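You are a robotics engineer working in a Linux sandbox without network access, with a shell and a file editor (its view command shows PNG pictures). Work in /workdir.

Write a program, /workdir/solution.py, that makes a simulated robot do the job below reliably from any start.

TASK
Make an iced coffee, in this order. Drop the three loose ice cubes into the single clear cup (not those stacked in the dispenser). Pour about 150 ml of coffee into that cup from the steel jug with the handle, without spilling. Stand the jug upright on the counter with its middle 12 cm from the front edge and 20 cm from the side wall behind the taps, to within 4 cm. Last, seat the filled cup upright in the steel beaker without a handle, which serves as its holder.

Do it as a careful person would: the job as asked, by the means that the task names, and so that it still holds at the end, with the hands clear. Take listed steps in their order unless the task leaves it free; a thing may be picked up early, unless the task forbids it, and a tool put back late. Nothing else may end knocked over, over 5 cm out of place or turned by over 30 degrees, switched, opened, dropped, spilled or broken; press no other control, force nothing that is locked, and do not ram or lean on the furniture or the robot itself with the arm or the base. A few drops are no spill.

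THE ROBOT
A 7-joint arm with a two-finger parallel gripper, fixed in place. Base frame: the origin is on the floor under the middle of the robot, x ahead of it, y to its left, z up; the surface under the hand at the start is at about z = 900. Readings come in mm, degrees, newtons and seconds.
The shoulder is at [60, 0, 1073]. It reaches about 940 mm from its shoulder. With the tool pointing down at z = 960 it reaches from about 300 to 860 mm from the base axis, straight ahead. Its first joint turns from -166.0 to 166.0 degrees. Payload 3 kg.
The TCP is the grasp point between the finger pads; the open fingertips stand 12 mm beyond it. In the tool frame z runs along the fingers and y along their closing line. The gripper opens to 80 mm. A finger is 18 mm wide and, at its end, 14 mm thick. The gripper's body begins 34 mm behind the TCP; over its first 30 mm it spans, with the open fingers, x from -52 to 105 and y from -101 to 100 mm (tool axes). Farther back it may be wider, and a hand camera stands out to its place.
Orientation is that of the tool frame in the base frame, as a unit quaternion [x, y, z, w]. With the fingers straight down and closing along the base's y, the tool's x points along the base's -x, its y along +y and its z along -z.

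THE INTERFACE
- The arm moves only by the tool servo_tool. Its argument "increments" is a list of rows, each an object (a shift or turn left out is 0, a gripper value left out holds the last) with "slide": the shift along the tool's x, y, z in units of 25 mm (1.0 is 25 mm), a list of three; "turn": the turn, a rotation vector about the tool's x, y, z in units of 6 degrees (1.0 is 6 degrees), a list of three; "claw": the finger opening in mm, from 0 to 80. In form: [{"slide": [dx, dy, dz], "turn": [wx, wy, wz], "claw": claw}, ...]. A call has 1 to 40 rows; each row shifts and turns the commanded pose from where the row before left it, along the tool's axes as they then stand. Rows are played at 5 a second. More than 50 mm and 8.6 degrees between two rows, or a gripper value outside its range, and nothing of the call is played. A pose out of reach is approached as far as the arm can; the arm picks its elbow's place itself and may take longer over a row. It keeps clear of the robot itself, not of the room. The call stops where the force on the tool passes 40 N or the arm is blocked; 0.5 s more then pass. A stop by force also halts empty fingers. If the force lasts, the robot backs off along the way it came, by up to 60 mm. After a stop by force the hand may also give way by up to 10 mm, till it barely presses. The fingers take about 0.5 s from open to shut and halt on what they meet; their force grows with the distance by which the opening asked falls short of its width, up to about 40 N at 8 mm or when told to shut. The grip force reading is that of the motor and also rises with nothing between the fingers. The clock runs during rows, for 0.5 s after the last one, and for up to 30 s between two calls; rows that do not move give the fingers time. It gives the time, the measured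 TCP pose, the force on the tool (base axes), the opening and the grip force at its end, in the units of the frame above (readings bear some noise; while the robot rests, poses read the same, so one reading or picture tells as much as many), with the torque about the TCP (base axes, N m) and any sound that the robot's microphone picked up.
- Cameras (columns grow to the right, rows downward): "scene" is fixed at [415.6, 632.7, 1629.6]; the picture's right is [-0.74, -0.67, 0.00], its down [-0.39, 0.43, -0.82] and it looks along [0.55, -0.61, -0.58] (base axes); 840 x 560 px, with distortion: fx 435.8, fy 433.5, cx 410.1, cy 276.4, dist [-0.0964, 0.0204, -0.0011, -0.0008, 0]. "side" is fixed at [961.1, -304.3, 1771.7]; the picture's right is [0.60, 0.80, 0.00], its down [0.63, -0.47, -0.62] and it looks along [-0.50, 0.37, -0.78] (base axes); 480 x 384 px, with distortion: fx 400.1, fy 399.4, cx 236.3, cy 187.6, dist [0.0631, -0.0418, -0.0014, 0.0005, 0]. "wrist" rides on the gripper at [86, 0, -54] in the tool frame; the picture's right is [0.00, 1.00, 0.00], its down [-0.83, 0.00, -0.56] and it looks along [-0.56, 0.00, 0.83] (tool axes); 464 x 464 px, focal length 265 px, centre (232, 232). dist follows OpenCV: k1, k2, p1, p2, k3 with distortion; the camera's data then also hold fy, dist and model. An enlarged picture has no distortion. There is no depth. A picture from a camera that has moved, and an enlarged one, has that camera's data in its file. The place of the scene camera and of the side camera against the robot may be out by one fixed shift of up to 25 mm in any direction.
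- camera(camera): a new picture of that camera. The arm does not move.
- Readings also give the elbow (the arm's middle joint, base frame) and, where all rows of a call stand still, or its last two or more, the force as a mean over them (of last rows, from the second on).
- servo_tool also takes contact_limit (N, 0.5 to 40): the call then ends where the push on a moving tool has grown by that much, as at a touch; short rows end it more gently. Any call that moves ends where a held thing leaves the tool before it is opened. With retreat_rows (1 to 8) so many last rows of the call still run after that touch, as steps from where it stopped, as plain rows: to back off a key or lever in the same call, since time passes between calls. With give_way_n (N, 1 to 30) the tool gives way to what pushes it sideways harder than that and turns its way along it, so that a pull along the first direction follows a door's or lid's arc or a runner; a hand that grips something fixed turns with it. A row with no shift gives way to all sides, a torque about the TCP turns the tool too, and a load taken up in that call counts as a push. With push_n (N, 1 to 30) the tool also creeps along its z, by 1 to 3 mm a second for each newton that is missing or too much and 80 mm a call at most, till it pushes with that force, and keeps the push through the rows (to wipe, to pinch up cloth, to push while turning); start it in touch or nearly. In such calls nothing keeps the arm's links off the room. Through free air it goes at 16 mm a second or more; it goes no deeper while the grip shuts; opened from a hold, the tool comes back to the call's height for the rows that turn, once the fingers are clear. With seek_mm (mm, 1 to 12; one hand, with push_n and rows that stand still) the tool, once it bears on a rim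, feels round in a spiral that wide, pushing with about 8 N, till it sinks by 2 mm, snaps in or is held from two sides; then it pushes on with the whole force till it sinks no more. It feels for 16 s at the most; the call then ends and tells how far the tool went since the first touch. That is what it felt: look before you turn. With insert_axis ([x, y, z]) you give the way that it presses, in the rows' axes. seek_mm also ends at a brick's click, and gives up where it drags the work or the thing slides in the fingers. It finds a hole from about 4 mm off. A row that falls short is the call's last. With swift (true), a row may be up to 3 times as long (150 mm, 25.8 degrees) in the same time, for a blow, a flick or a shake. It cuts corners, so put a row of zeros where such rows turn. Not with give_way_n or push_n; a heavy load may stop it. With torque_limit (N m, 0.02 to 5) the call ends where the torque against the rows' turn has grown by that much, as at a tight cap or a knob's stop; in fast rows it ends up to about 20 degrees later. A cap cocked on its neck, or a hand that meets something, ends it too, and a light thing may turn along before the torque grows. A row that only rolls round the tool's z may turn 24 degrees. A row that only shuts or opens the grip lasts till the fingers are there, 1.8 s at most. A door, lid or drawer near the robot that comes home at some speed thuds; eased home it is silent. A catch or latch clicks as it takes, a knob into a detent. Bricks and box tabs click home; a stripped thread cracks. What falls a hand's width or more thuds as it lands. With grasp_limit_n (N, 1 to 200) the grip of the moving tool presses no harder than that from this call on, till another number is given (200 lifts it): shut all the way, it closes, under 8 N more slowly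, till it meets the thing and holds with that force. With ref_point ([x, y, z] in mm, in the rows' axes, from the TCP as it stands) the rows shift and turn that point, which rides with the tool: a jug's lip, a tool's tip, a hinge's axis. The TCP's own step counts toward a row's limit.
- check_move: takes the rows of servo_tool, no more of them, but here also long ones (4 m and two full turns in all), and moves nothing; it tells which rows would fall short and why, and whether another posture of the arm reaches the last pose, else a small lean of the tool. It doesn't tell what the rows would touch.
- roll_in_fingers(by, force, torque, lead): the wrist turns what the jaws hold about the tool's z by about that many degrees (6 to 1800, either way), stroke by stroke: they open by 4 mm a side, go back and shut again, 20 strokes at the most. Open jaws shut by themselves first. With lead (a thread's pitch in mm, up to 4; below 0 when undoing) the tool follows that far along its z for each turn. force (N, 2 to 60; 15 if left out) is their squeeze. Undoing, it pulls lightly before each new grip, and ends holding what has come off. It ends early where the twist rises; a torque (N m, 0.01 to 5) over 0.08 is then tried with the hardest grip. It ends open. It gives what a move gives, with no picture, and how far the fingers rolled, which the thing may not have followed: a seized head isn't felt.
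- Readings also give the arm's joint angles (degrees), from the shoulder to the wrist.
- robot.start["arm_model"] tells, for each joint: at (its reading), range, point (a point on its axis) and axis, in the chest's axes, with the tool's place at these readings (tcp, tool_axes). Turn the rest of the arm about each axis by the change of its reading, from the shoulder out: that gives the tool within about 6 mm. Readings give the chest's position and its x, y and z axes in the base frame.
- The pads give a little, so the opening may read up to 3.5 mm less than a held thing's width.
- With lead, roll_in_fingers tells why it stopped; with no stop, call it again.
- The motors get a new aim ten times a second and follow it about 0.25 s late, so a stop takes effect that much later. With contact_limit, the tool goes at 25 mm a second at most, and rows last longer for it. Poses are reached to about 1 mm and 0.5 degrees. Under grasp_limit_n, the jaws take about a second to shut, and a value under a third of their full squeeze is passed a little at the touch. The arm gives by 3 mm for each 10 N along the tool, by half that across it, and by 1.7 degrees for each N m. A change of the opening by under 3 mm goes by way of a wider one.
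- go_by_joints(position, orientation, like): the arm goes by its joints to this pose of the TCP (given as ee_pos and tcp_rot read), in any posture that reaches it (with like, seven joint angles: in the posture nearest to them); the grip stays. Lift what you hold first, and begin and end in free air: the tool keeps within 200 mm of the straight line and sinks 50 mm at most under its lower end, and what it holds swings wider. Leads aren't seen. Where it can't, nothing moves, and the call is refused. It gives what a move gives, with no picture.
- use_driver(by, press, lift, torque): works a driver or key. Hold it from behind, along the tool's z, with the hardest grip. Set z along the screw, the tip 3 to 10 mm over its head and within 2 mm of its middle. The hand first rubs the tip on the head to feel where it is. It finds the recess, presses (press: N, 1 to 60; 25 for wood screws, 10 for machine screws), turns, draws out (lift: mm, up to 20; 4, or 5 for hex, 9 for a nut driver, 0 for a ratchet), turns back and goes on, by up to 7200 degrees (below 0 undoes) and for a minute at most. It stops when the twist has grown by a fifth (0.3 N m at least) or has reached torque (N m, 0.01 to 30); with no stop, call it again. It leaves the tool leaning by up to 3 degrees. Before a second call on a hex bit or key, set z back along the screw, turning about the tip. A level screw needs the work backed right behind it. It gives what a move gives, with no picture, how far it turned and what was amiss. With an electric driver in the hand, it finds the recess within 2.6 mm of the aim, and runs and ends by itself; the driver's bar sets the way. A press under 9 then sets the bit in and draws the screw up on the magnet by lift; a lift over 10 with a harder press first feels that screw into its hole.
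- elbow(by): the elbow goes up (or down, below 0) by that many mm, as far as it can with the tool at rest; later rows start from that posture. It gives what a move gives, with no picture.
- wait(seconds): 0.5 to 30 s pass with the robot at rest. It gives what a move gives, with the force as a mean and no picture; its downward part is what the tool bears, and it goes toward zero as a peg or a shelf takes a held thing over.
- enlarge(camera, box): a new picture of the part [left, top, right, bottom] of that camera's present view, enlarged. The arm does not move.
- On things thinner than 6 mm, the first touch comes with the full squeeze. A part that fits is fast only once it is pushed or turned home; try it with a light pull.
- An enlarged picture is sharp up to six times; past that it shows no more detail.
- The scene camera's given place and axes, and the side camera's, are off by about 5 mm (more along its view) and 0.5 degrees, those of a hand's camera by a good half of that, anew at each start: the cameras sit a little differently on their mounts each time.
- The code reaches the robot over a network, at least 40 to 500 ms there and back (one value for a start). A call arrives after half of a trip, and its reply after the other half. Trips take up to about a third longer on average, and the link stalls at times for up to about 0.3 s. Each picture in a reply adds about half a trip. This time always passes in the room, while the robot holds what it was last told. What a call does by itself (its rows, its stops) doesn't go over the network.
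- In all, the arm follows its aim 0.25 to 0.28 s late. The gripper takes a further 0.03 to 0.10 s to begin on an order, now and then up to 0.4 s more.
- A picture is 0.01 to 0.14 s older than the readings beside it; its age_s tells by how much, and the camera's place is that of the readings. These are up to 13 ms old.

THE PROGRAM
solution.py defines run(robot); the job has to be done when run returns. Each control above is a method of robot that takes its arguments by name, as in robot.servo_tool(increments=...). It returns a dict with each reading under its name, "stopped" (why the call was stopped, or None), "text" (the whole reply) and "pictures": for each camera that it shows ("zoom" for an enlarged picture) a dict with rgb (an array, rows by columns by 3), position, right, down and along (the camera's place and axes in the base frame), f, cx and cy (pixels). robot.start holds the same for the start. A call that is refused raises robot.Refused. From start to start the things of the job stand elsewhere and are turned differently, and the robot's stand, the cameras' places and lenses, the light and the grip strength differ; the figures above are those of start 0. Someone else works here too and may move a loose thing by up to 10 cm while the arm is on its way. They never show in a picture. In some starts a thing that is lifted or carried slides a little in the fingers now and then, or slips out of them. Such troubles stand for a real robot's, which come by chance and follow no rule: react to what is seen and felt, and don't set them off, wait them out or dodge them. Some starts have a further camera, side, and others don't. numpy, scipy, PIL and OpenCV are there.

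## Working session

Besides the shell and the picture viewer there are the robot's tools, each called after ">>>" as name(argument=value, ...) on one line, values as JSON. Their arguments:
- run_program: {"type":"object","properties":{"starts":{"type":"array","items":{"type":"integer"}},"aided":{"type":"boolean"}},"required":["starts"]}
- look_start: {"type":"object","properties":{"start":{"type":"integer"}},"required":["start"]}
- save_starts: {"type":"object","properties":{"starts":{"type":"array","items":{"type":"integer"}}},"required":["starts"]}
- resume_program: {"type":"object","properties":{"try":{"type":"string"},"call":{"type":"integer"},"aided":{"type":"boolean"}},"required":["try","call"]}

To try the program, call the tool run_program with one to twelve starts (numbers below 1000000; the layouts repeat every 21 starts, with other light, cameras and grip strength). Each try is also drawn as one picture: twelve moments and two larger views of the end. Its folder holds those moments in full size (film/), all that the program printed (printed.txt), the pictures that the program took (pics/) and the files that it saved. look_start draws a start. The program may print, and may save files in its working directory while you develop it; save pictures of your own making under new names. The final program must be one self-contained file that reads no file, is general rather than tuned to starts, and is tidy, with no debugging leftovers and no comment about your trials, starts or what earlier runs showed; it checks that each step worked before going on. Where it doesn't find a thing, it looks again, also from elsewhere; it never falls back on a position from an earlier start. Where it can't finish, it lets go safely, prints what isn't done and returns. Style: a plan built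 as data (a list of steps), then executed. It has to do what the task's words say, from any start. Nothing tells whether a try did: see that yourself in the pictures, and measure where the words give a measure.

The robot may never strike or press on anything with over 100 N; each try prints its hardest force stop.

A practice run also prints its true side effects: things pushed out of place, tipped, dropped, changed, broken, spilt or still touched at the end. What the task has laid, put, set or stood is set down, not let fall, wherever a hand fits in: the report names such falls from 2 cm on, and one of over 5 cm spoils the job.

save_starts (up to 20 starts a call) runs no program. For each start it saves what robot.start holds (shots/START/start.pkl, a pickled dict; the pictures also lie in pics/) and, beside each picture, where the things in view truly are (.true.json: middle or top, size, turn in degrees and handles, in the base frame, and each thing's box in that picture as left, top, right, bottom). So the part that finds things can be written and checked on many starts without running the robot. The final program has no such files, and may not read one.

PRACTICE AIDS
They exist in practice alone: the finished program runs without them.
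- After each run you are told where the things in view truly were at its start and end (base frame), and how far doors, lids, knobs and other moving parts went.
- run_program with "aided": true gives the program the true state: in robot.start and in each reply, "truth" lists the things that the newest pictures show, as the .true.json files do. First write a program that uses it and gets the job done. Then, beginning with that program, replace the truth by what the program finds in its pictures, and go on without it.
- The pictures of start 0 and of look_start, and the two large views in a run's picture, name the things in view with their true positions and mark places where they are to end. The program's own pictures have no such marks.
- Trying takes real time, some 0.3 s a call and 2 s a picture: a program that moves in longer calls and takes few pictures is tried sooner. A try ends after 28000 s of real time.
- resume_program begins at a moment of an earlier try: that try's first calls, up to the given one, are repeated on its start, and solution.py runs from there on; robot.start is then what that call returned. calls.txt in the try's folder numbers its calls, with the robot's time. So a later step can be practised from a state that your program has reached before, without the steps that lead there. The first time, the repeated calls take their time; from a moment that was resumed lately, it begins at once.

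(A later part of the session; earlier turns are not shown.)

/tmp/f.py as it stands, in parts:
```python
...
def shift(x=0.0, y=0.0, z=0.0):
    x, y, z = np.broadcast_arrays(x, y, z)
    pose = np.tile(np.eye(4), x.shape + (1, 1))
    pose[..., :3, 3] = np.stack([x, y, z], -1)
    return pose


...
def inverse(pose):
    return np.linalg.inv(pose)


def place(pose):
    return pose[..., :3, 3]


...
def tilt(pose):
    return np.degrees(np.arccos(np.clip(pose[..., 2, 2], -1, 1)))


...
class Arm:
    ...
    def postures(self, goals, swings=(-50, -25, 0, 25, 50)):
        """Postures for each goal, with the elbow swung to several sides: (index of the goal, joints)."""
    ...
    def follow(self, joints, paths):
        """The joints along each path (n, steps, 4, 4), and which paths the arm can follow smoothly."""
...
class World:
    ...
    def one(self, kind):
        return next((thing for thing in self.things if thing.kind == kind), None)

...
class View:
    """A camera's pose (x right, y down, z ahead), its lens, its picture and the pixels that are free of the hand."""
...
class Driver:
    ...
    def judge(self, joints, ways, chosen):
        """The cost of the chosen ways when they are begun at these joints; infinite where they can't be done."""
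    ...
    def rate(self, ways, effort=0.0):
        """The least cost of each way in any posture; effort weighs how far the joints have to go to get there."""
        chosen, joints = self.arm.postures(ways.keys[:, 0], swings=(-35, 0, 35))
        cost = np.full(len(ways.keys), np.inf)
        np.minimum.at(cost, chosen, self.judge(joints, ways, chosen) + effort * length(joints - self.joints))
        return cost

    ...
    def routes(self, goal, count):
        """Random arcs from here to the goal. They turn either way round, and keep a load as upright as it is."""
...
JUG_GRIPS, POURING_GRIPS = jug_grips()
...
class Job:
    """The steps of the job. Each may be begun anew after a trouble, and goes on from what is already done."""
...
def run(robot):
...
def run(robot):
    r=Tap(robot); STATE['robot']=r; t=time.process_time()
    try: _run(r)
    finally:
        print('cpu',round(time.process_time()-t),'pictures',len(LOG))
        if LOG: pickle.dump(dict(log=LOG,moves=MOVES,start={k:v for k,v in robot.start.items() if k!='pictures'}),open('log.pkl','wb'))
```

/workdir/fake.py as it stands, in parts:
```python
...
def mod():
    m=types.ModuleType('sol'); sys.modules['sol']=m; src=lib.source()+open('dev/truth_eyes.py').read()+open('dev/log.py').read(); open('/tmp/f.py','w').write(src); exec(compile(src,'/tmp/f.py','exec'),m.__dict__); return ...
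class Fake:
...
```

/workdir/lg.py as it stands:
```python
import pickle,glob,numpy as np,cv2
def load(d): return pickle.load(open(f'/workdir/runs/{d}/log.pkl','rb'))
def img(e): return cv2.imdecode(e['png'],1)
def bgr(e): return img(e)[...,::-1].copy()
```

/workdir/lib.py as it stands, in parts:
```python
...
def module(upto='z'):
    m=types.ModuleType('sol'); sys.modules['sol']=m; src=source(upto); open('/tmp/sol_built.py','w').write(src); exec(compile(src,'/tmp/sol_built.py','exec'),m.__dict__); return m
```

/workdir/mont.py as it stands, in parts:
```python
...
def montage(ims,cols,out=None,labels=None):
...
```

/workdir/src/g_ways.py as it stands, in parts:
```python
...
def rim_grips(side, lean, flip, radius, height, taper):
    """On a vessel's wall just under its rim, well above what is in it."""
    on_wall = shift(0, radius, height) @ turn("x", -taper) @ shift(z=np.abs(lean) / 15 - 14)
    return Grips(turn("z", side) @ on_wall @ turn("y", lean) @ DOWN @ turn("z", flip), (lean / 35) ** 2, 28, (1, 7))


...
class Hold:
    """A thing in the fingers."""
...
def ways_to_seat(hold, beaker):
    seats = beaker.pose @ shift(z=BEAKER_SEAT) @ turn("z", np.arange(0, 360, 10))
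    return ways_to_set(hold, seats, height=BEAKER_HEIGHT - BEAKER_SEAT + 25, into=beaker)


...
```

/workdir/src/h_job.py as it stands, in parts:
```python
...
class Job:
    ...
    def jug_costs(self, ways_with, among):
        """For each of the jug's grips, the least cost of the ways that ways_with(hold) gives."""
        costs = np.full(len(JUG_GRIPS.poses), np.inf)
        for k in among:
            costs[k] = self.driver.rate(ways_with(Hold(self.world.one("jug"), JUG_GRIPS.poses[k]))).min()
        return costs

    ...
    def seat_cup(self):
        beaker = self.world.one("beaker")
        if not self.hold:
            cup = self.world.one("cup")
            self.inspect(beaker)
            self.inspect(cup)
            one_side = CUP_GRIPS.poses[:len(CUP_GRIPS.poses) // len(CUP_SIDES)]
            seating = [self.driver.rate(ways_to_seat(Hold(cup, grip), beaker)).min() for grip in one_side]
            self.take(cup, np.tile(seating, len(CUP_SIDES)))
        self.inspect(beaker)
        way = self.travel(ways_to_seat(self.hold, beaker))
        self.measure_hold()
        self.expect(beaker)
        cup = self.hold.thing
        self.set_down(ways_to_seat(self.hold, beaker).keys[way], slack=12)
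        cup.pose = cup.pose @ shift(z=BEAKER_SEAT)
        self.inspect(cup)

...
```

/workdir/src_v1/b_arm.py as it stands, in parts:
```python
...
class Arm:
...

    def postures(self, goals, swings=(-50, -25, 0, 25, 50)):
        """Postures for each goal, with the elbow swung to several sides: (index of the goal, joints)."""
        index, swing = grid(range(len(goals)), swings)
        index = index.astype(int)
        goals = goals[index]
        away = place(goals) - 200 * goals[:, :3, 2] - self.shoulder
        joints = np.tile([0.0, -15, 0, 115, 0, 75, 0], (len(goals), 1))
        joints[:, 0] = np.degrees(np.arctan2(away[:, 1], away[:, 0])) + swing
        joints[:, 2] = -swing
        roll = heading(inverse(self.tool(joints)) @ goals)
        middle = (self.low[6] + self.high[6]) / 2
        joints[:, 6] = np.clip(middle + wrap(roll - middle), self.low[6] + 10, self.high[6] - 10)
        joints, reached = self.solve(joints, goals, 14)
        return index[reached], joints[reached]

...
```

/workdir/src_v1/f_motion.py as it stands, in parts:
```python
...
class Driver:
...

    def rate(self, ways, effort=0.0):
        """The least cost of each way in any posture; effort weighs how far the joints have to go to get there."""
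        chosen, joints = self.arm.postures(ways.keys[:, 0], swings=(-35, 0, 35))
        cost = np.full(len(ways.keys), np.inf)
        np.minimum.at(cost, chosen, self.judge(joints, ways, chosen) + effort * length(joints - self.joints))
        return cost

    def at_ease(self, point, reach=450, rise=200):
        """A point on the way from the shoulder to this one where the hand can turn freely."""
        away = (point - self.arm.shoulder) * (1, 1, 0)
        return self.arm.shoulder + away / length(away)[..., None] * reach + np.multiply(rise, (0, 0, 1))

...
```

```bash
cd /workdir; cat > a5.py <<'E'
import fake,sys,numpy as np,types
np.set_printoptions(precision=1,suppress=True,linewidth=220)
a=sys.argv[1]; i,j=(list(map(int,a.split(':')))+[0])[:2]; S=fake.mod(); f=fake.Fake(S,i,j); globals().update({k:v for k,v in vars(S).items() if k[0]!='_'})
S.pickle=types.SimpleNamespace(dump=lambda *a:0)
tr=Job.travel
def travel(self,ways):
    d=self.driver; q=d.joints
    try: return tr(self,ways)
    except NoWay:
        print(sys._getframe(1).f_code.co_name,'q0',q,'q',d.joints); r=d.rate(ways); print(r)
        for w in np.argsort(r)[:3]:
            ch,J=d.arm.postures(ways.keys[w:w+1,0],swings=(-60,-35,0,35,60)); print(w,place(ways.keys[w,0]),np.c_[J,d.judge(J,ways,np.full(len(J),w))])
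            R=d.routes(ways.keys[w,0],100); T,ok=d.arm.follow(d.joints,R); c=d.judge(T[ok,-1],ways,np.full(ok.sum(),w)); print('smooth',ok.sum(),'doable',np.isfinite(c).sum(),T[ok,-1][:3])
        sys.exit()
Job.travel=travel; S.run(f)
E
OMP_NUM_THREADS=1 python3 a5.py 18 | tail -32;  OMP_NUM_THREADS=1 python3 a5.py 1:2 | tail -32
```

```text
done: find the things
done: drop ice cube 1 into the cup
done: drop ice cube 2 into the cup
done: drop ice cube 3 into the cup
pour q0 [  11.3   37.4   -1.5   48.3    2.5   89.9 -109.8] q [ 22.1 -37.1 -16.  133.3 -11.6  87.2  65.6]
[inf inf inf inf inf inf inf inf inf inf inf inf inf inf inf inf inf inf inf 6.2 inf inf inf inf]
19 [ 810.2  -12.2 1054.7] [[-23.5  55.7  52.   48.8 -42.4  93.7  67.9   inf]
 [-18.4  51.2  37.9  49.7 -30.7  90.5  64.7   6.2]
 [ -0.1  46.1  -0.1  51.   -2.6  86.7  55.    inf]
 [ 18.4  51.3 -38.3  50.1  25.7  89.4  45.    inf]
 [ 23.8  56.3 -53.7  49.1  38.6  92.6  41.2   inf]]
smooth 90 doable 0 [[ 10.8  47.7 -21.5  50.7  12.8  87.4  49.4]
 [ 10.6  47.7 -21.2  50.8  12.6  87.4  49.5]
 [ 11.5  48.  -23.   50.7  13.8  87.5  49. ]]
0 [ 953.8   69.1 1054.7] []
smooth 0 doable 0 []
2 [ 963.5  138.6 1054.7] []
smooth 0 doable 0 []
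cpu 11 pictures 28
done: find the things
done: drop ice cube 1 into the cup
done: drop ice cube 2 into the cup
done: drop ice cube 3 into the cup
pour q0 [ 27.2  30.2 -32.2  64.6  15.7  84.5 -91.6] q [ 44.3 -46.9 -34.4 132.8 -26.7  92.8  59.5]
[inf inf 5.6 inf inf inf inf inf inf inf inf inf inf inf inf inf inf inf inf inf inf inf inf inf]
2 [ 812.1 -101.4 1054.7] [[-28.3  56.8  51.2  46.  -44.   93.5  45.4   inf]
 [-23.7  52.7  37.4  46.9 -32.4  90.4  42.5   inf]
 [ -6.5  47.8  -0.2  48.3  -3.8  86.4  33.4   inf]
 [ 10.9  52.8 -38.1  47.4  25.2  88.9  23.7   5.6]
 [ 16.1  57.6 -53.5  46.5  38.4  91.9  20.    inf]]
smooth 89 doable 3 [[ 14.3  55.7 -47.8  46.8  33.4  90.6  21.3]
 [ 15.   56.3 -49.8  46.7  35.1  91.1  20.9]
 [ 15.   56.3 -49.8  46.7  35.1  91.1  20.9]]
0 [ 742.6  -92.  1054.7] [[-46.5  42.9  58.2  77.3 -36.8  83.8  81.    inf]
 [-36.9  35.4  41.4  78.3 -24.6  79.5  75.1   inf]
 [ -7.1  29.1   0.1  79.2  -2.3  76.   63.3   inf]
 [ 22.8  35.3 -41.3  78.6  20.3  78.3  51.1   inf]
 [ 33.1  43.6 -59.5  77.6  33.8  82.5  44.5   inf]]
smooth 93 doable 0 [[ 30.5  40.8 -54.2  77.9  29.5  81.   46.5]
 [ 30.5  40.7 -54.2  77.9  29.5  81.   46.5]
 [ 29.9  40.2 -53.2  78.   28.7  80.7  46.9]]
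1 [ 776.7 -101.3 1054.7] [[-38.9  48.9  54.9  64.5 -40.4  88.   64.    inf]
 [-31.7  43.   39.6  65.5 -28.6  84.1  59.5   inf]
 [ -7.2  37.    0.   66.6  -3.2  80.   48.2   inf]
 [ 17.6  43.  -39.9  65.9  22.6  82.5  36.4   inf]
 [ 25.5  49.8 -56.8  64.9  36.   86.4  31.    inf]]
smooth 91 doable 0 [[ 24.6  48.8 -54.6  65.   34.1  85.7  31.7]
 [ 23.4  47.5 -51.7  65.2  31.7  85.   32.6]
 [ 24.5  48.6 -54.2  65.1  33.8  85.6  31.8]]
cpu 12 pictures 28
```

```bash
cd /workdir; python3 - <<'E'
s=open('src/f_motion.py').read()
s=s.replace("def rate(self, ways, effort=0.0):","def rate(self, ways, effort=0.0, swings=(-35, 0, 35)):").replace("swings=(-35, 0, 35))\n        cost","swings)\n        cost")
s=s.replace('''    def at_ease(''','''    def prospect(self, ways):
        """What a later step will cost, without counting on a special posture or on one way alone."""
        return np.sort(self.rate(ways, swings=(0,)))[:2].mean()

    def at_ease(''')
open('src/f_motion.py','w').write(s)
s=open('src/b_arm.py').read()
s=s.replace("swings=(-50, -25, 0, 25, 50)","swings")
open('src/b_arm.py','w').write(s)
s=open('src/h_job.py').read()
s=s.replace('''self.driver.rate(ways_with(Hold(self.world.one("jug"), JUG_GRIPS.poses[k]))).min()''','''self.driver.prospect(ways_with(Hold(self.world.one("jug"), JUG_GRIPS.poses[k])))''')
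s=s.replace('''self.driver.rate(ways_to_seat(Hold(cup, grip), beaker)).min()''','''self.driver.prospect(ways_to_seat(Hold(cup, grip), beaker))''')
open('src/h_job.py','w').write(s)
E
export OMP_NUM_THREADS=1; (python3 fake.py $(seq 0 2 20) 12:1 18:2 > /tmp/f0.txt 2>&1 & python3 fake.py $(seq 1 2 20) 1:2 7:1 3:2 > /tmp/f1.txt 2>&1; wait); sort -n /tmp/f0.txt /tmp/f1.txt | cut -c1-200; python3 build.py truth_eyes log
```

```text
0 t 337 cpu 12 pictures 42 rooms [ 32.6  21.5  -0.2 -31.7] cub0 cub20 cub10 jug5 cup7 []
1 t 371 cpu 15 pictures 47 rooms [ 46.1  33.6  -0.1 -33.9] cub0 cub0 cub20 cup16 jug30 cup7 []
1:2 t 354 cpu 17 pictures 47 rooms [ 26.6  27.5  -0.1 -44.8] cub0 cub20 cub22 cup16 jug16 cup7 []
2 t 344 cpu 12 pictures 42 rooms [ 40.2  27.5  -0.1 -42.1] cub0 cub0 cub22 jug45 cup45 []
3 t 335 cpu 12 pictures 42 rooms [ 23.   19.2  -0.2 -71.3] cub0 cub0 cub20 jug45 cup31 []
3:2 t 334 cpu 12 pictures 42 rooms [ 23.   19.2  -0.2 -49. ] cub0 cub20 cub20 jug30 cup16 []
4 t 327 cpu 13 pictures 42 rooms [ 49.4  19.9  -0.3 -40.7] cub0 cub20 cub22 jug30 cup7 []
5 t 325 cpu 13 pictures 42 rooms [ 31.   10.3  -0.4 -48.2] cub20 cub10 cub22 jug45 cup45 []
6 t 335 cpu 13 pictures 42 rooms [ 47.4  18.6  -0.3 -82.6] cub0 cub0 cub10 jug30 cup7 []
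7 t 377 cpu 15 pictures 47 rooms [ 33.3  17.2  -0.3 -50.1] cub0 cub0 cub20 cup7 jug30 cup7 []
7:1 t 415 cpu 83 pictures 79 rooms [ 38.   15.4  -0.3 -62.1] cub0 cub20 cub22 jug30 jug30 jug30 jug30 jug30 jug30 jug30 jug30 jug30 jug30 ['pour the coffee: no clear way leads there', 'pour the coffee
8 t 317 cpu 14 pictures 42 rooms [ 41.   23.   -0.3 -44.3] cub0 cub22 cub20 jug5 cup7 []
9 t 334 cpu 14 pictures 42 rooms [ 27.9   9.2  -0.1 -42.6] cub0 cub20 cub22 jug5 cup7 []
10 t 329 cpu 13 pictures 42 rooms [ 50.1  22.1  -0.2 -71.4] cub0 cub20 cub20 jug30 cup7 []
11 t 332 cpu 13 pictures 42 rooms [ 49.5  23.   -0.1 -39.4] cub0 cub0 cub20 jug45 cup7 []
12 t 356 cpu 16 pictures 47 rooms [ 32.8  19.   -0.2 -31. ] cub0 cub0 cub0 cup16 jug5 cup7 []
12:1 t 356 cpu 15 pictures 47 rooms [ 33.2  23.   -0.4 -40.4] cub0 cub20 cub0 cup16 jug30 cup7 []
13 t 318 cpu 14 pictures 42 rooms [ 30.6  16.2  -0.1 -49.2] cub0 cub0 cub22 jug45 cup31 []
14 t 344 cpu 13 pictures 42 rooms [ 30.1  16.2  -0.4 -64.4] cub0 cub20 cub10 jug30 cup7 []
15 t 342 cpu 14 pictures 42 rooms [ 49.9  23.   -0.2 -46.6] cub0 cub20 cub20 jug30 cup7 []
16 t 337 cpu 13 pictures 42 rooms [ 32.7  29.8  -0.1 -52.3] cub20 cub20 cub0 jug30 cup31 []
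17 t 377 cpu 17 pictures 47 rooms [ 25.3  23.   -0.1 -33.8] cub20 cub20 cub20 cup31 jug30 cup7 []
18 t 365 cpu 16 pictures 47 rooms [ 43.5  23.   -0.1 -22.3] cub0 cub0 cub20 cup7 jug5 cup7 []
18:2 t 361 cpu 16 pictures 47 rooms [ 35.9  27.5  -0.1 -23.2] cub0 cub0 cub22 cup7 jug30 cup7 []
19 t 330 cpu 15 pictures 42 rooms [ 23.6  21.   -0.4 -52.8] cub10 cub0 cub41 jug30 cup31 []
20 t 375 cpu 27 pictures 47 rooms [ 34.7  20.1  -0.8 -48.6] cub0 cub0 cub22 jug5 jug30 cup31 []
1187 lines
```

>>> run_program(starts=[1,2,5,7,9,12], aided=true)

```text
start 1: the program ran to its end; ended at 430 s after 177 calls; force stops 0; side effects: none; picture: runs/025_start1/film.png
truly, at the start (base frame, mm): ice cube middle [450.0, -243.0, 909.0], turned 180.0 degrees; plastic cup middle [852.0, 19.0, 959.0], turned 178.0 degrees; ice cube middle [465.0, -133.0, 909.0], turned -121.0 degrees; ice cube middle [498.0, -249.0, 909.0], turned -115.0 degrees; steel milk jug middle [426.0, 53.0, 955.0], turned -77.0 degrees; right counter corner top [460.0, -80.0, 900.0], turned -90.0 degrees; steel beaker middle [758.0, 141.0, 944.0], turned -137.0 degrees; right pick-up tray middle [477.0, 276.0, 916.0], slid to 0.0 (shut 0.0, open 135.0)
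truly, at the end (base frame, mm): ice cube middle [763.0, 126.0, 987.0], turned -170.0 degrees; plastic cup middle [758.0, 141.0, 987.0], turned -105.0 degrees; ice cube middle [737.0, 135.0, 987.0], turned -76.0 degrees; ice cube middle [760.0, 151.0, 985.0], turned -120.0 degrees; steel milk jug middle [406.0, -192.0, 955.0], turned -67.0 degrees; right counter corner top [460.0, -80.0, 900.0], turned -90.0 degrees; steel beaker middle [758.0, 141.0, 944.0], turned -137.0 degrees; lungo key middle [1022.0, 13.0, 1254.0], slid to -0.0 (shut 0.0, open 2.0); right pick-up tray middle [477.0, 276.0, 916.0], slid to 0.0 (shut 0.0, open 135.0); americano key middle [1005.0, -34.0, 1254.0], slid to -0.0 (shut 0.0, open 2.0); hot water key middle [988.0, -81.0, 1254.0], slid to -0.0 (shut 0.0, open 2.0); rinse key middle [971.0, -128.0, 1254.0], slid to -0.0 (shut 0.0, open 2.0); stop key middle [954.0, -175.0, 1254.0], slid to -0.0 (shut 0.0, open 2.0); drip grate middle [1047.0, -22.0, 988.0], turned -110.0 degrees
truly, parts that move: right pick-up tray slides from 0 (shut) to 135 (open) mm: 0 at the start, 0 to 0 on the way, 0 at the end; americano key slides from 0 (shut) to 2 (open) mm: -0 at the start, -0 to -0 on the way, -0 at the end; lungo key slides from 0 (shut) to 2 (open) mm: -0 at the start, -0 to -0 on the way, -0 at the end; hot water key slides from 0 (shut) to 2 (open) mm: -0 at the start, -0 to -0 on the way, -0 at the end; rinse key slides from 0 (shut) to 2 (open) mm: -0 at the start, -0 to -0 on the way, -0 at the end; stop key slides from 0 (shut) to 2 (open) mm: -0 at the start, -0 to -0 on the way, -0 at the end; middle pick-up tray slides from 0 (shut) to 135 (open) mm: 0 at the start, 0 to 0 on the way, 0 at the end
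done: find the things
done: drop ice cube 1 into the cup
done: drop ice cube 2 into the cup
done: drop ice cube 3 into the cup
poured 157 ml
done: pour the coffee
   in hand jug [10.  8. -7.] tilt 1 14
   not confirmed jug [ 418. -181.  900.] [[406.0, -192.0, 955.0]]
done: stand the jug at its place
done: seat the cup in the beaker
cpu 18 pictures 51

start 2: the program ran to its end; ended at 411 s after 160 calls; force stops 0; side effects: none; picture: runs/025_start2/film.png
truly, at the start (base frame, mm): ice cube middle [845.0, -33.0, 909.0], turned -38.0 degrees; plastic cup middle [739.0, 388.0, 959.0], turned 41.0 degrees; ice cube middle [709.0, 34.0, 909.0], turned 79.0 degrees; ice cube middle [689.0, -66.0, 909.0], turned -13.0 degrees; steel milk jug middle [576.0, 145.0, 955.0], turned -68.0 degrees; right counter corner top [665.0, 57.0, 900.0], turned -45.0 degrees; steel beaker middle [635.0, 706.0, 944.0], turned -149.0 degrees
truly, at the end (base frame, mm): ice cube middle [636.0, 684.0, 980.0], turned 14.0 degrees; plastic cup middle [636.0, 704.0, 982.0], turned 80.0 degrees; ice cube middle [650.0, 712.0, 980.0], turned -65.0 degrees; ice cube middle [630.0, 707.0, 979.0], turned 114.0 degrees; steel milk jug middle [719.0, -46.0, 955.0], turned 149.0 degrees; right counter corner top [665.0, 57.0, 900.0], turned -45.0 degrees; steel beaker middle [636.0, 704.0, 944.0], turned -151.0 degrees; ristretto key middle [933.0, 656.0, 1254.0], slid to -0.0 (shut 0.0, open 2.0); middle pick-up tray middle [281.0, 464.0, 916.0], slid to 0.0 (shut 0.0, open 135.0); espresso key middle [954.0, 611.0, 1254.0], slid to -0.0 (shut 0.0, open 2.0); standby key middle [950.0, 620.0, 1325.0], slid to -0.0 (shut 0.0, open 2.0); right pick-up tray middle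 [425.0, 320.0, 916.0], slid to 0.0 (shut 0.0, open 135.0); double key middle [975.0, 565.0, 1254.0], slid to -0.0 (shut 0.0, open 2.0)
truly, parts that move: right pick-up tray slides from 0 (shut) to 135 (open) mm: 0 at the start, 0 to 0 on the way, 0 at the end; hot water key slides from 0 (shut) to 2 (open) mm: -0 at the start, -0 to -0 on the way, -0 at the end; americano key slides from 0 (shut) to 2 (open) mm: -0 at the start, -0 to -0 on the way, -0 at the end; rinse key slides from 0 (shut) to 2 (open) mm: -0 at the start, -0 to -0 on the way, -0 at the end; lungo key slides from 0 (shut) to 2 (open) mm: -0 at the start, -0 to -0 on the way, -0 at the end; stop key slides from 0 (shut) to 2 (open) mm: -0 at the start, -0 to -0 on the way, -0 at the end; double key slides from 0 (shut) to 2 (open) mm: -0 at the start, -0 to -0 on the way, -0 at the end; espresso key slides from 0 (shut) to 2 (open) mm: -0 at the start, -0 to -0 on the way, -0 at the end
done: find the things
done: drop ice cube 1 into the cup
done: drop ice cube 2 into the cup
done: drop ice cube 3 into the cup
poured 159 ml
done: pour the coffee
   in hand jug [ 9.  6. -3.] tilt 0 11
   not confirmed jug [720. -56. 900.] [[719.0, -46.0, 955.0]]
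done: stand the jug at its place
done: seat the cup in the beaker
cpu 14 pictures 46

start 5: the program ran to its end; ended at 398 s after 148 calls; force stops 0; side effects: none; picture: runs/025_start5/film.png
truly, at the start (base frame, mm): ice cube middle [500.0, 12.0, 909.0], turned -96.0 degrees; plastic cup middle [727.0, 51.0, 959.0], turned 17.0 degrees; ice cube middle [363.0, -95.0, 909.0], turned 164.0 degrees; ice cube middle [471.0, -50.0, 909.0], turned 46.0 degrees; steel milk jug middle [477.0, 118.0, 955.0], turned 144.0 degrees; right counter corner top [410.0, -30.0, 900.0], turned -90.0 degrees; steel beaker middle [865.0, 395.0, 944.0], turned 146.0 degrees
truly, at the end (base frame, mm): ice cube middle [880.0, 406.0, 980.0], turned 27.0 degrees; plastic cup middle [868.0, 394.0, 982.0], turned 122.0 degrees; ice cube middle [879.0, 378.0, 980.0], turned -146.0 degrees; ice cube middle [861.0, 392.0, 979.0], turned 34.0 degrees; steel milk jug middle [367.0, -136.0, 955.0], turned 86.0 degrees; right counter corner top [410.0, -30.0, 900.0], turned -90.0 degrees; steel beaker middle [868.0, 394.0, 944.0], turned 147.0 degrees; ristretto key middle [1024.0, 204.0, 1254.0], slid to -0.0 (shut 0.0, open 2.0); lungo key middle [972.0, 63.0, 1254.0], slid to -0.0 (shut 0.0, open 2.0); americano key middle [955.0, 16.0, 1254.0], slid to -0.0 (shut 0.0, open 2.0); drip grate middle [997.0, 27.0, 988.0], turned -110.0 degrees; right pick-up tray middle [427.0, 326.0, 916.0], slid to 0.0 (shut 0.0, open 135.0); hot water key middle [938.0, -31.0, 1254.0], slid to -0.0 (shut 0.0, open 2.0)
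truly, parts that move: right pick-up tray slides from 0 (shut) to 135 (open) mm: 0 at the start, 0 to 0 on the way, 0 at the end; americano key slides from 0 (shut) to 2 (open) mm: -0 at the start, -0 to -0 on the way, -0 at the end; hot water key slides from 0 (shut) to 2 (open) mm: -0 at the start, -0 to -0 on the way, -0 at the end; lungo key slides from 0 (shut) to 2 (open) mm: -0 at the start, -0 to -0 on the way, -0 at the end; rinse key slides from 0 (shut) to 2 (open) mm: -0 at the start, -0 to -0 on the way, -0 at the end; double key slides from 0 (shut) to 2 (open) mm: -0 at the start, -0 to -0 on the way, -0 at the end; stop key slides from 0 (shut) to 2 (open) mm: -0 at the start, -0 to -0 on the way, -0 at the end; espresso key slides from 0 (shut) to 2 (open) mm: -0 at the start, -0 to -0 on the way, -0 at the end
done: find the things
done: drop ice cube 1 into the cup
done: drop ice cube 2 into the cup
done: drop ice cube 3 into the cup
poured 147 ml
done: pour the coffee
done: stand the jug at its place
done: seat the cup in the beaker
cpu 13 pictures 42

start 7: the program ran to its end; ended at 410 s after 163 calls; force stops 0; side effects: none; picture: runs/025_start7/film.png
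truly, at the start (base frame, mm): ice cube middle [539.0, 510.0, 909.0], turned 5.0 degrees; plastic cup middle [232.0, 766.0, 959.0], turned -15.0 degrees; ice cube middle [423.0, 500.0, 909.0], turned 8.0 degrees; ice cube middle [342.0, 592.0, 909.0], turned -61.0 degrees; steel milk jug middle [217.0, 449.0, 955.0], turned -1.0 degrees; right counter corner top [330.0, 510.0, 900.0], turned 0.0 degrees; steel beaker middle [75.0, 696.0, 944.0], turned -115.0 degrees; iced latte menu tile middle [790.0, 100.0, 1265.0], slid to -0.0 (shut 0.0, open 2.0); soda menu tile middle [790.0, 100.0, 1224.0], slid to -0.0 (shut 0.0, open 2.0)
truly, at the end (base frame, mm): ice cube middle [75.0, 677.0, 988.0], turned -124.0 degrees; plastic cup middle [75.0, 696.0, 988.0], turned -6.0 degrees; ice cube middle [57.0, 697.0, 987.0], turned 151.0 degrees; ice cube middle [87.0, 703.0, 987.0], turned 138.0 degrees; steel milk jug middle [444.0, 460.0, 955.0], turned -93.0 degrees; right counter corner top [330.0, 510.0, 900.0], turned 0.0 degrees; steel beaker middle [75.0, 696.0, 944.0], turned -115.0 degrees; right pick-up tray middle [-26.0, 527.0, 916.0], slid to 0.0 (shut 0.0, open 135.0); middle pick-up tray middle [-229.0, 527.0, 916.0], slid to 0.0 (shut 0.0, open 135.0)
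truly, parts that move: iced latte menu tile slides from 0 (shut) to 2 (open) mm: -0 at the start, -0 to -0 on the way, -0 at the end; soda menu tile slides from 0 (shut) to 2 (open) mm: -0 at the start, -0 to -0 on the way, -0 at the end; right pick-up tray slides from 0 (shut) to 135 (open) mm: 0 at the start, 0 to 0 on the way, 0 at the end; hot water key slides from 0 (shut) to 2 (open) mm: -0 at the start, -0 to -0 on the way, -0 at the end; rinse key slides from 0 (shut) to 2 (open) mm: -0 at the start, -0 to -0 on the way, -0 at the end; americano key slides from 0 (shut) to 2 (open) mm: -0 at the start, -0 to -0 on the way, -0 at the end; stop key slides from 0 (shut) to 2 (open) mm: -0 at the start, -0 to -0 on the way, -0 at the end; lungo key slides from 0 (shut) to 2 (open) mm: -0 at the start, -0 to -0 on the way, -0 at the end
done: find the things
done: drop ice cube 1 into the cup
done: drop ice cube 2 into the cup
done: drop ice cube 3 into the cup
poured 156 ml
done: pour the coffee
done: stand the jug at its place
done: seat the cup in the beaker
cpu 16 pictures 47

start 9: the program ran to its end; ended at 437 s after 179 calls; force stops 0; side effects: spilled 26 ml or g; something was spilt; picture: runs/025_start9/film.png
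truly, at the start (base frame, mm): ice cube middle [198.0, -338.0, 909.0], turned 27.0 degrees; plastic cup middle [682.0, -377.0, 959.0], turned 116.0 degrees; ice cube middle [163.0, -518.0, 909.0], turned 124.0 degrees; ice cube middle [282.0, -404.0, 909.0], turned -80.0 degrees; steel milk jug middle [360.0, -220.0, 955.0], turned 119.0 degrees; right counter corner top [198.0, -382.0, 900.0], turned -135.0 degrees; steel beaker middle [564.0, -513.0, 944.0], turned -42.0 degrees
truly, at the end (base frame, mm): ice cube middle [551.0, -498.0, 980.0], turned 136.0 degrees; plastic cup middle [565.0, -512.0, 989.0], turned 150.0 degrees; ice cube middle [577.0, -503.0, 980.0], turned 138.0 degrees; ice cube middle [557.0, -528.0, 979.0], turned -172.0 degrees; steel milk jug middle [105.0, -430.0, 955.0], turned -12.0 degrees; right counter corner top [198.0, -382.0, 900.0], turned -135.0 degrees; steel beaker middle [565.0, -512.0, 944.0], turned -42.0 degrees; double key middle [707.0, -693.0, 1254.0], slid to -0.0 (shut 0.0, open 2.0); lungo key middle [661.0, -714.0, 1254.0], slid to -0.0 (shut 0.0, open 2.0); espresso key middle [752.0, -671.0, 1254.0], slid to -0.0 (shut 0.0, open 2.0); americano key middle [616.0, -735.0, 1254.0], slid to -0.0 (shut 0.0, open 2.0); ristretto key middle [797.0, -650.0, 1254.0], slid to -0.0 (shut 0.0, open 2.0); standby key middle [761.0, -668.0, 1325.0], slid to -0.0 (shut 0.0, open 2.0); hot water key middle [571.0, -756.0, 1254.0], slid to -0.0 (shut 0.0, open 2.0); rinse key middle [526.0, -777.0, 1254.0], slid to -0.0 (shut 0.0, open 2.0); drip grate middle [654.0, -756.0, 988.0], turned -155.0 degrees
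truly, parts that move: right pick-up tray slides from 0 (shut) to 135 (open) mm: 0 at the start, 0 to 0 on the way, 0 at the end; americano key slides from 0 (shut) to 2 (open) mm: -0 at the start, -0 to -0 on the way, -0 at the end; lungo key slides from 0 (shut) to 2 (open) mm: -0 at the start, -0 to -0 on the way, -0 at the end; hot water key slides from 0 (shut) to 2 (open) mm: -0 at the start, -0 to -0 on the way, -0 at the end; double key slides from 0 (shut) to 2 (open) mm: -0 at the start, -0 to -0 on the way, -0 at the end; rinse key slides from 0 (shut) to 2 (open) mm: -0 at the start, -0 to -0 on the way, -0 at the end; espresso key slides from 0 (shut) to 2 (open) mm: -0 at the start, -0 to -0 on the way, -0 at the end; stop key slides from 0 (shut) to 2 (open) mm: -0 at the start, -0 to -0 on the way, -0 at the end
done: find the things
done: drop ice cube 1 into the cup
done: drop ice cube 2 into the cup
done: drop ice cube 3 into the cup
   in hand jug [ -2.  -8. -26.] tilt 0 6
   STOP call 83 stopped in row 19: the held thing left the tool; the commanded pose is now the measured one
pour the coffee: stopped in row 19: the held thing left the tool; the commanded pose is now the measured one
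   not confirmed jug [ 721. -272.  900.] [[633.0, -325.0, 955.0]]
   not confirmed cup [ 682. -377.  900.] [[672.0, -415.0, 959.0]]
poured 151 ml
done: pour the coffee
done: stand the jug at its place
done: seat the cup in the beaker
cpu 19 pictures 56

start 12: the program ran to its end; ended at 386 s after 160 calls; force stops 0; side effects: none; picture: runs/025_start12/film.png
truly, at the start (base frame, mm): ice cube middle [466.0, 86.0, 909.0], turned 164.0 degrees; plastic cup middle [520.0, 595.0, 959.0], turned -80.0 degrees; ice cube middle [390.0, 273.0, 909.0], turned 159.0 degrees; ice cube middle [326.0, 234.0, 909.0], turned 56.0 degrees; steel milk jug middle [192.0, 382.0, 955.0], turned -180.0 degrees; right counter corner top [382.0, 269.0, 900.0], turned -45.0 degrees; steel beaker middle [315.0, 687.0, 944.0], turned -44.0 degrees
truly, at the end (base frame, mm): ice cube middle [298.0, 700.0, 978.0], turned 130.0 degrees; plastic cup middle [313.0, 689.0, 982.0], turned -21.0 degrees; ice cube middle [323.0, 704.0, 978.0], turned 38.0 degrees; ice cube middle [312.0, 683.0, 976.0], turned -75.0 degrees; steel milk jug middle [434.0, 171.0, 955.0], turned 58.0 degrees; right counter corner top [382.0, 269.0, 900.0], turned -45.0 degrees; steel beaker middle [313.0, 689.0, 944.0], turned -47.0 degrees; right pick-up tray middle [142.0, 532.0, 916.0], slid to 0.0 (shut 0.0, open 135.0); middle pick-up tray middle [-2.0, 676.0, 916.0], slid to 0.0 (shut 0.0, open 135.0); espresso key middle [671.0, 823.0, 1254.0], slid to -0.0 (shut 0.0, open 2.0); double key middle [693.0, 778.0, 1254.0], slid to -0.0 (shut 0.0, open 2.0); ristretto key middle [650.0, 868.0, 1254.0], slid to -0.0 (shut 0.0, open 2.0); lungo key middle [714.0, 732.0, 1254.0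], slid to -0.0 (shut 0.0, open 2.0)
truly, parts that move: right pick-up tray slides from 0 (shut) to 135 (open) mm: 0 at the start, 0 to 0 on the way, 0 at the end; americano key slides from 0 (shut) to 2 (open) mm: -0 at the start, -0 to -0 on the way, -0 at the end; lungo key slides from 0 (shut) to 2 (open) mm: -0 at the start, -0 to -0 on the way, -0 at the end; hot water key slides from 0 (shut) to 2 (open) mm: -0 at the start, -0 to -0 on the way, -0 at the end; double key slides from 0 (shut) to 2 (open) mm: -0 at the start, -0 to -0 on the way, -0 at the end; rinse key slides from 0 (shut) to 2 (open) mm: -0 at the start, -0 to -0 on the way, -0 at the end; espresso key slides from 0 (shut) to 2 (open) mm: -0 at the start, -0 to -0 on the way, -0 at the end; stop key slides from 0 (shut) to 2 (open) mm: -0 at the start, -0 to -0 on the way, -0 at the end
done: find the things
done: drop ice cube 1 into the cup
done: drop ice cube 2 into the cup
done: drop ice cube 3 into the cup
poured 153 ml
done: pour the coffee
done: stand the jug at its place
done: seat the cup in the beaker
cpu 18 pictures 47
```

```bash
cd /workdir; cat > a1.py <<'E'
import lg,sys,numpy as np,lib
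m=lib.module(); np.set_printoptions(precision=2,suppress=True,linewidth=200)
for d in sys.argv[1:]:
    L=lg.load(d); out=[]
    for i,e in enumerate(L['log']):
        if e['held'] in('jug','cup'):
            j=[t for t in e['truth'] if e['held'] in t['name']]
            if j:
                p=e['tool']@m.inverse(e['grip']); c=m.place(p@(m.shift(-19,0,55) if e['held']=='jug' else m.shift(z=59)))
                out.append('%d:%s%s t%.0f/%.0f o%.1f'%(i,e['held'][0],str((p[:3,:3].T@(np.array(j[0]['centre'])-c)).round().astype(int)).replace(' ',',').replace(',,',',').replace('[,','['),m.tilt(p),j[0]['tilt'],e['opening']))
    print(d,' '.join(out))
E
python3 a1.py 025_start{1,2,5,9,12}; python3 - <<'E'
import lg,mont
ims=[];lab=[]
for d,idx in (('025_start9',None),('025_start1',None),('025_start5',None)):
    L=lg.load(d)['log']
    sel=[i for i,e in enumerate(L) if e['who'][0]=='measure_hold']
    sel=[sel[0],sel[-2],sel[-1]]+[[i for i,e in enumerate(L) if e['who'][0]=='expect' and e['who'][1]=='take'][-1]]
    for i in sel: ims.append(lg.bgr(L[i])); lab.append(f"{d[9:]}:{i} {L[i]['who'][1]}")
import cv2
cv2.imwrite('v/m.png',cv2.resize(mont.montage(ims,4,None,lab),None,fx=.8,fy=.8,interpolation=cv2.INTER_AREA))
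E
```

```text
025_start1 32:j[0,2,0] t0/1 o5.1 33:j[1,2,-1] t0/1 o5.1 34:j[1,2,-1] t0/1 o5.1 35:j[2,3,-2] t38/36 o5.1 36:j[2,3,-2] t38/36 o5.1 37:j[10,8,-7] t1/14 o4.7 47:c[0,-1,0] t0/1 o1.4 48:c[1,0,0] t0/1 o1.3 49:c[1,0,0] t0/1 o1.3
025_start2 27:j[4,2,-1] t0/2 o5.2 28:j[3,2,-1] t0/2 o5.2 29:j[3,2,-1] t0/2 o5.2 30:j[4,2,-1] t38/36 o5.2 31:j[5,2,0] t38/36 o5.2 32:j[9,6,-3] t0/11 o4.8 42:c[0,0,-1] t0/1 o3.0 43:c[0,0,-1] t0/1 o3.0 44:c[0,0,0] t0/1 o3.0
025_start5 27:j[2,-3,-1] t0/1 o5.1 28:j[4,-3,-1] t0/1 o5.2 29:j[4,-3,-1] t0/1 o5.2 30:j[3,-2,-1] t38/37 o5.2 31:j[3,-2,-1] t38/37 o5.2 32:j[4,-2,-1] t0/2 o5.2 38:c[-2,0,0] t0/1 o3.5 39:c[-2,-1,-1] t0/1 o3.5 40:c[-1,-1,0] t0/1 o3.5
025_start9 27:j[-1,-7,-26] t0/5 o3.7 28:j[-2,-8,-26] t0/6 o3.7 29:j[-2,-8,-26] t0/6 o3.7 37:j[-2,-4,-2] t0/1 o3.8 38:j[-1,-4,-2] t0/1 o3.8 39:j[-1,-4,-2] t0/1 o3.8 40:j[-1,-4,-2] t0/1 o3.8 41:j[-1,-4,-2] t0/1 o3.8 42:j[-1,-4,-2] t0/0 o3.8 43:j[-1,-4,-2] t0/0 o3.8 44:j[-1,-3,-1] t38/38 o3.8 45:j[-1,-4,-2] t38/38 o3.8 46:j[-1,-3,-1] t0/1 o3.8 52:c[-1,-1,0] t0/2 o2.9 53:c[-1,-1,0] t0/1 o2.9 54:c[-1,-1,0] t0/1 o2.9
025_start12 32:j[0,-3,0] t0/0 o4.2 33:j[0,-2,0] t0/1 o4.2 34:j[0,-2,0] t0/1 o4.2 35:j[1,-2,0] t38/38 o4.4 36:j[1,-2,0] t38/38 o4.4 37:j[1,-4,0] t0/1 o4.4 43:c[-1,1,0] t0/1 o3.1 44:c[-2,1,-1] t0/1 o3.1 45:c[-2,1,-1] t0/1 o3.1
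```

View /workdir/v/m.png

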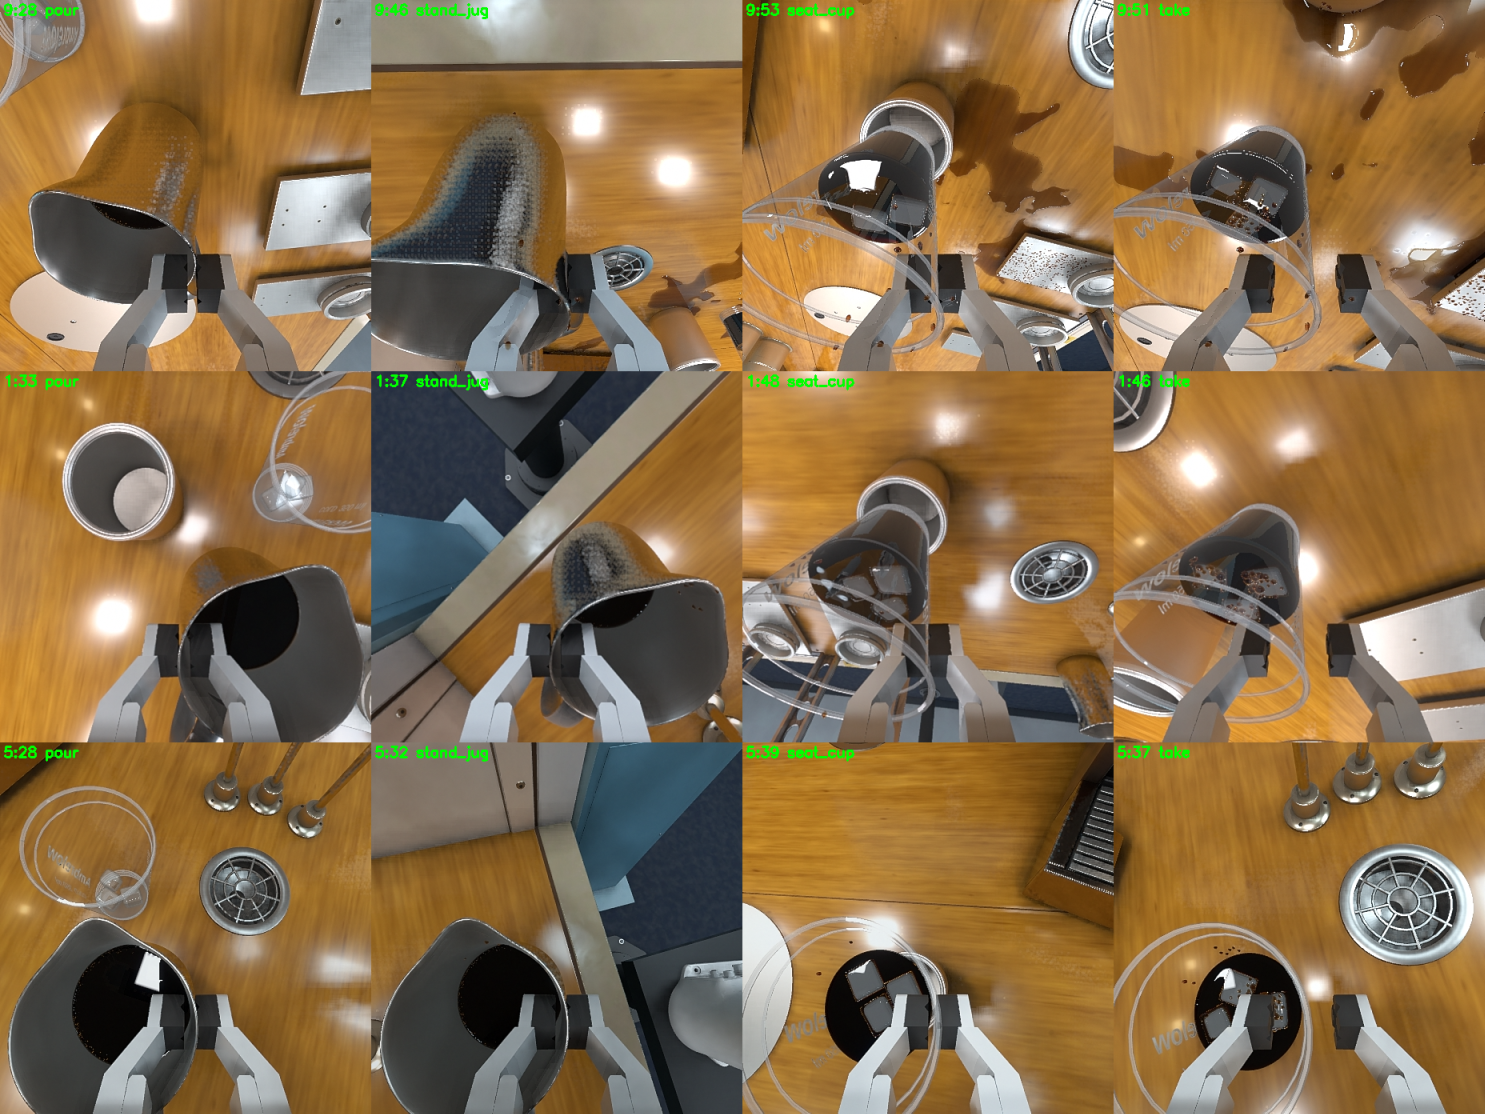

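```bash
cd /workdir; sed -i 's|shift(z=np.abs(lean) / 15 - 14)|shift(z=np.abs(lean) / 5 - 23)|' src/g_ways.py; cat >> lg.py <<'E'
def runs(): return sorted(f.split('/')[-2] for f in glob.glob('/workdir/runs/*/log.pkl') if f.split('/')[-2][:3] not in('020','021','017'))
def view(m,e):
    return m.View(e['pose'].copy(),e['focus'],e['centre'],rgb=img(e),free=np.unpackbits(e['free']).reshape(464,464).astype(bool))
E
python3 - <<'E'
import lg,mont,cv2,numpy as np,lib
m=lib.module(); ims=[]
for d in lg.runs()[:8]:
    L=lg.load(d)['log'][:6]
    a=np.median([lg.bgr(e) for e in L],0).astype(np.uint8)[300:410]
    a=np.concatenate([a[:,50:150],a[:,314:414]],1)
    ims.append(cv2.resize(a,None,fx=4,fy=4,interpolation=cv2.INTER_CUBIC))
    print(d,L[0]['opening'],m.place(m.inverse(L[0]['tool'])@L[0]['pose']).round(1),L[0]['focus'],L[0]['centre'])
mont.montage(ims[:6],2,'v/m.png')
E
```

```text
018_start3 80.0 [ 85.9  -0.6 -53.8] (265.4, 265.4) (232.0, 232.0)
019_start0 79.9 [ 85.9  -1.  -53.7] (265.4, 265.4) (232.0, 232.0)
019_start1 79.6 [ 86.4  -0.4 -54.1] (265.4, 265.4) (232.0, 232.0)
019_start12 80.0 [ 86.3  -1.1 -53.7] (265.4, 265.4) (232.0, 232.0)
019_start14 80.0 [ 85.2   1.3 -53.6] (265.4, 265.4) (232.0, 232.0)
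019_start17 80.1 [ 86.8  -0.2 -53.5] (265.4, 265.4) (232.0, 232.0)
019_start9 80.3 [ 85.4   0.7 -54.2] (265.4, 265.4) (232.0, 232.0)
025_start1 79.6 [ 85.9  -0.6 -53.9] (265.4, 265.4) (232.0, 232.0)
```

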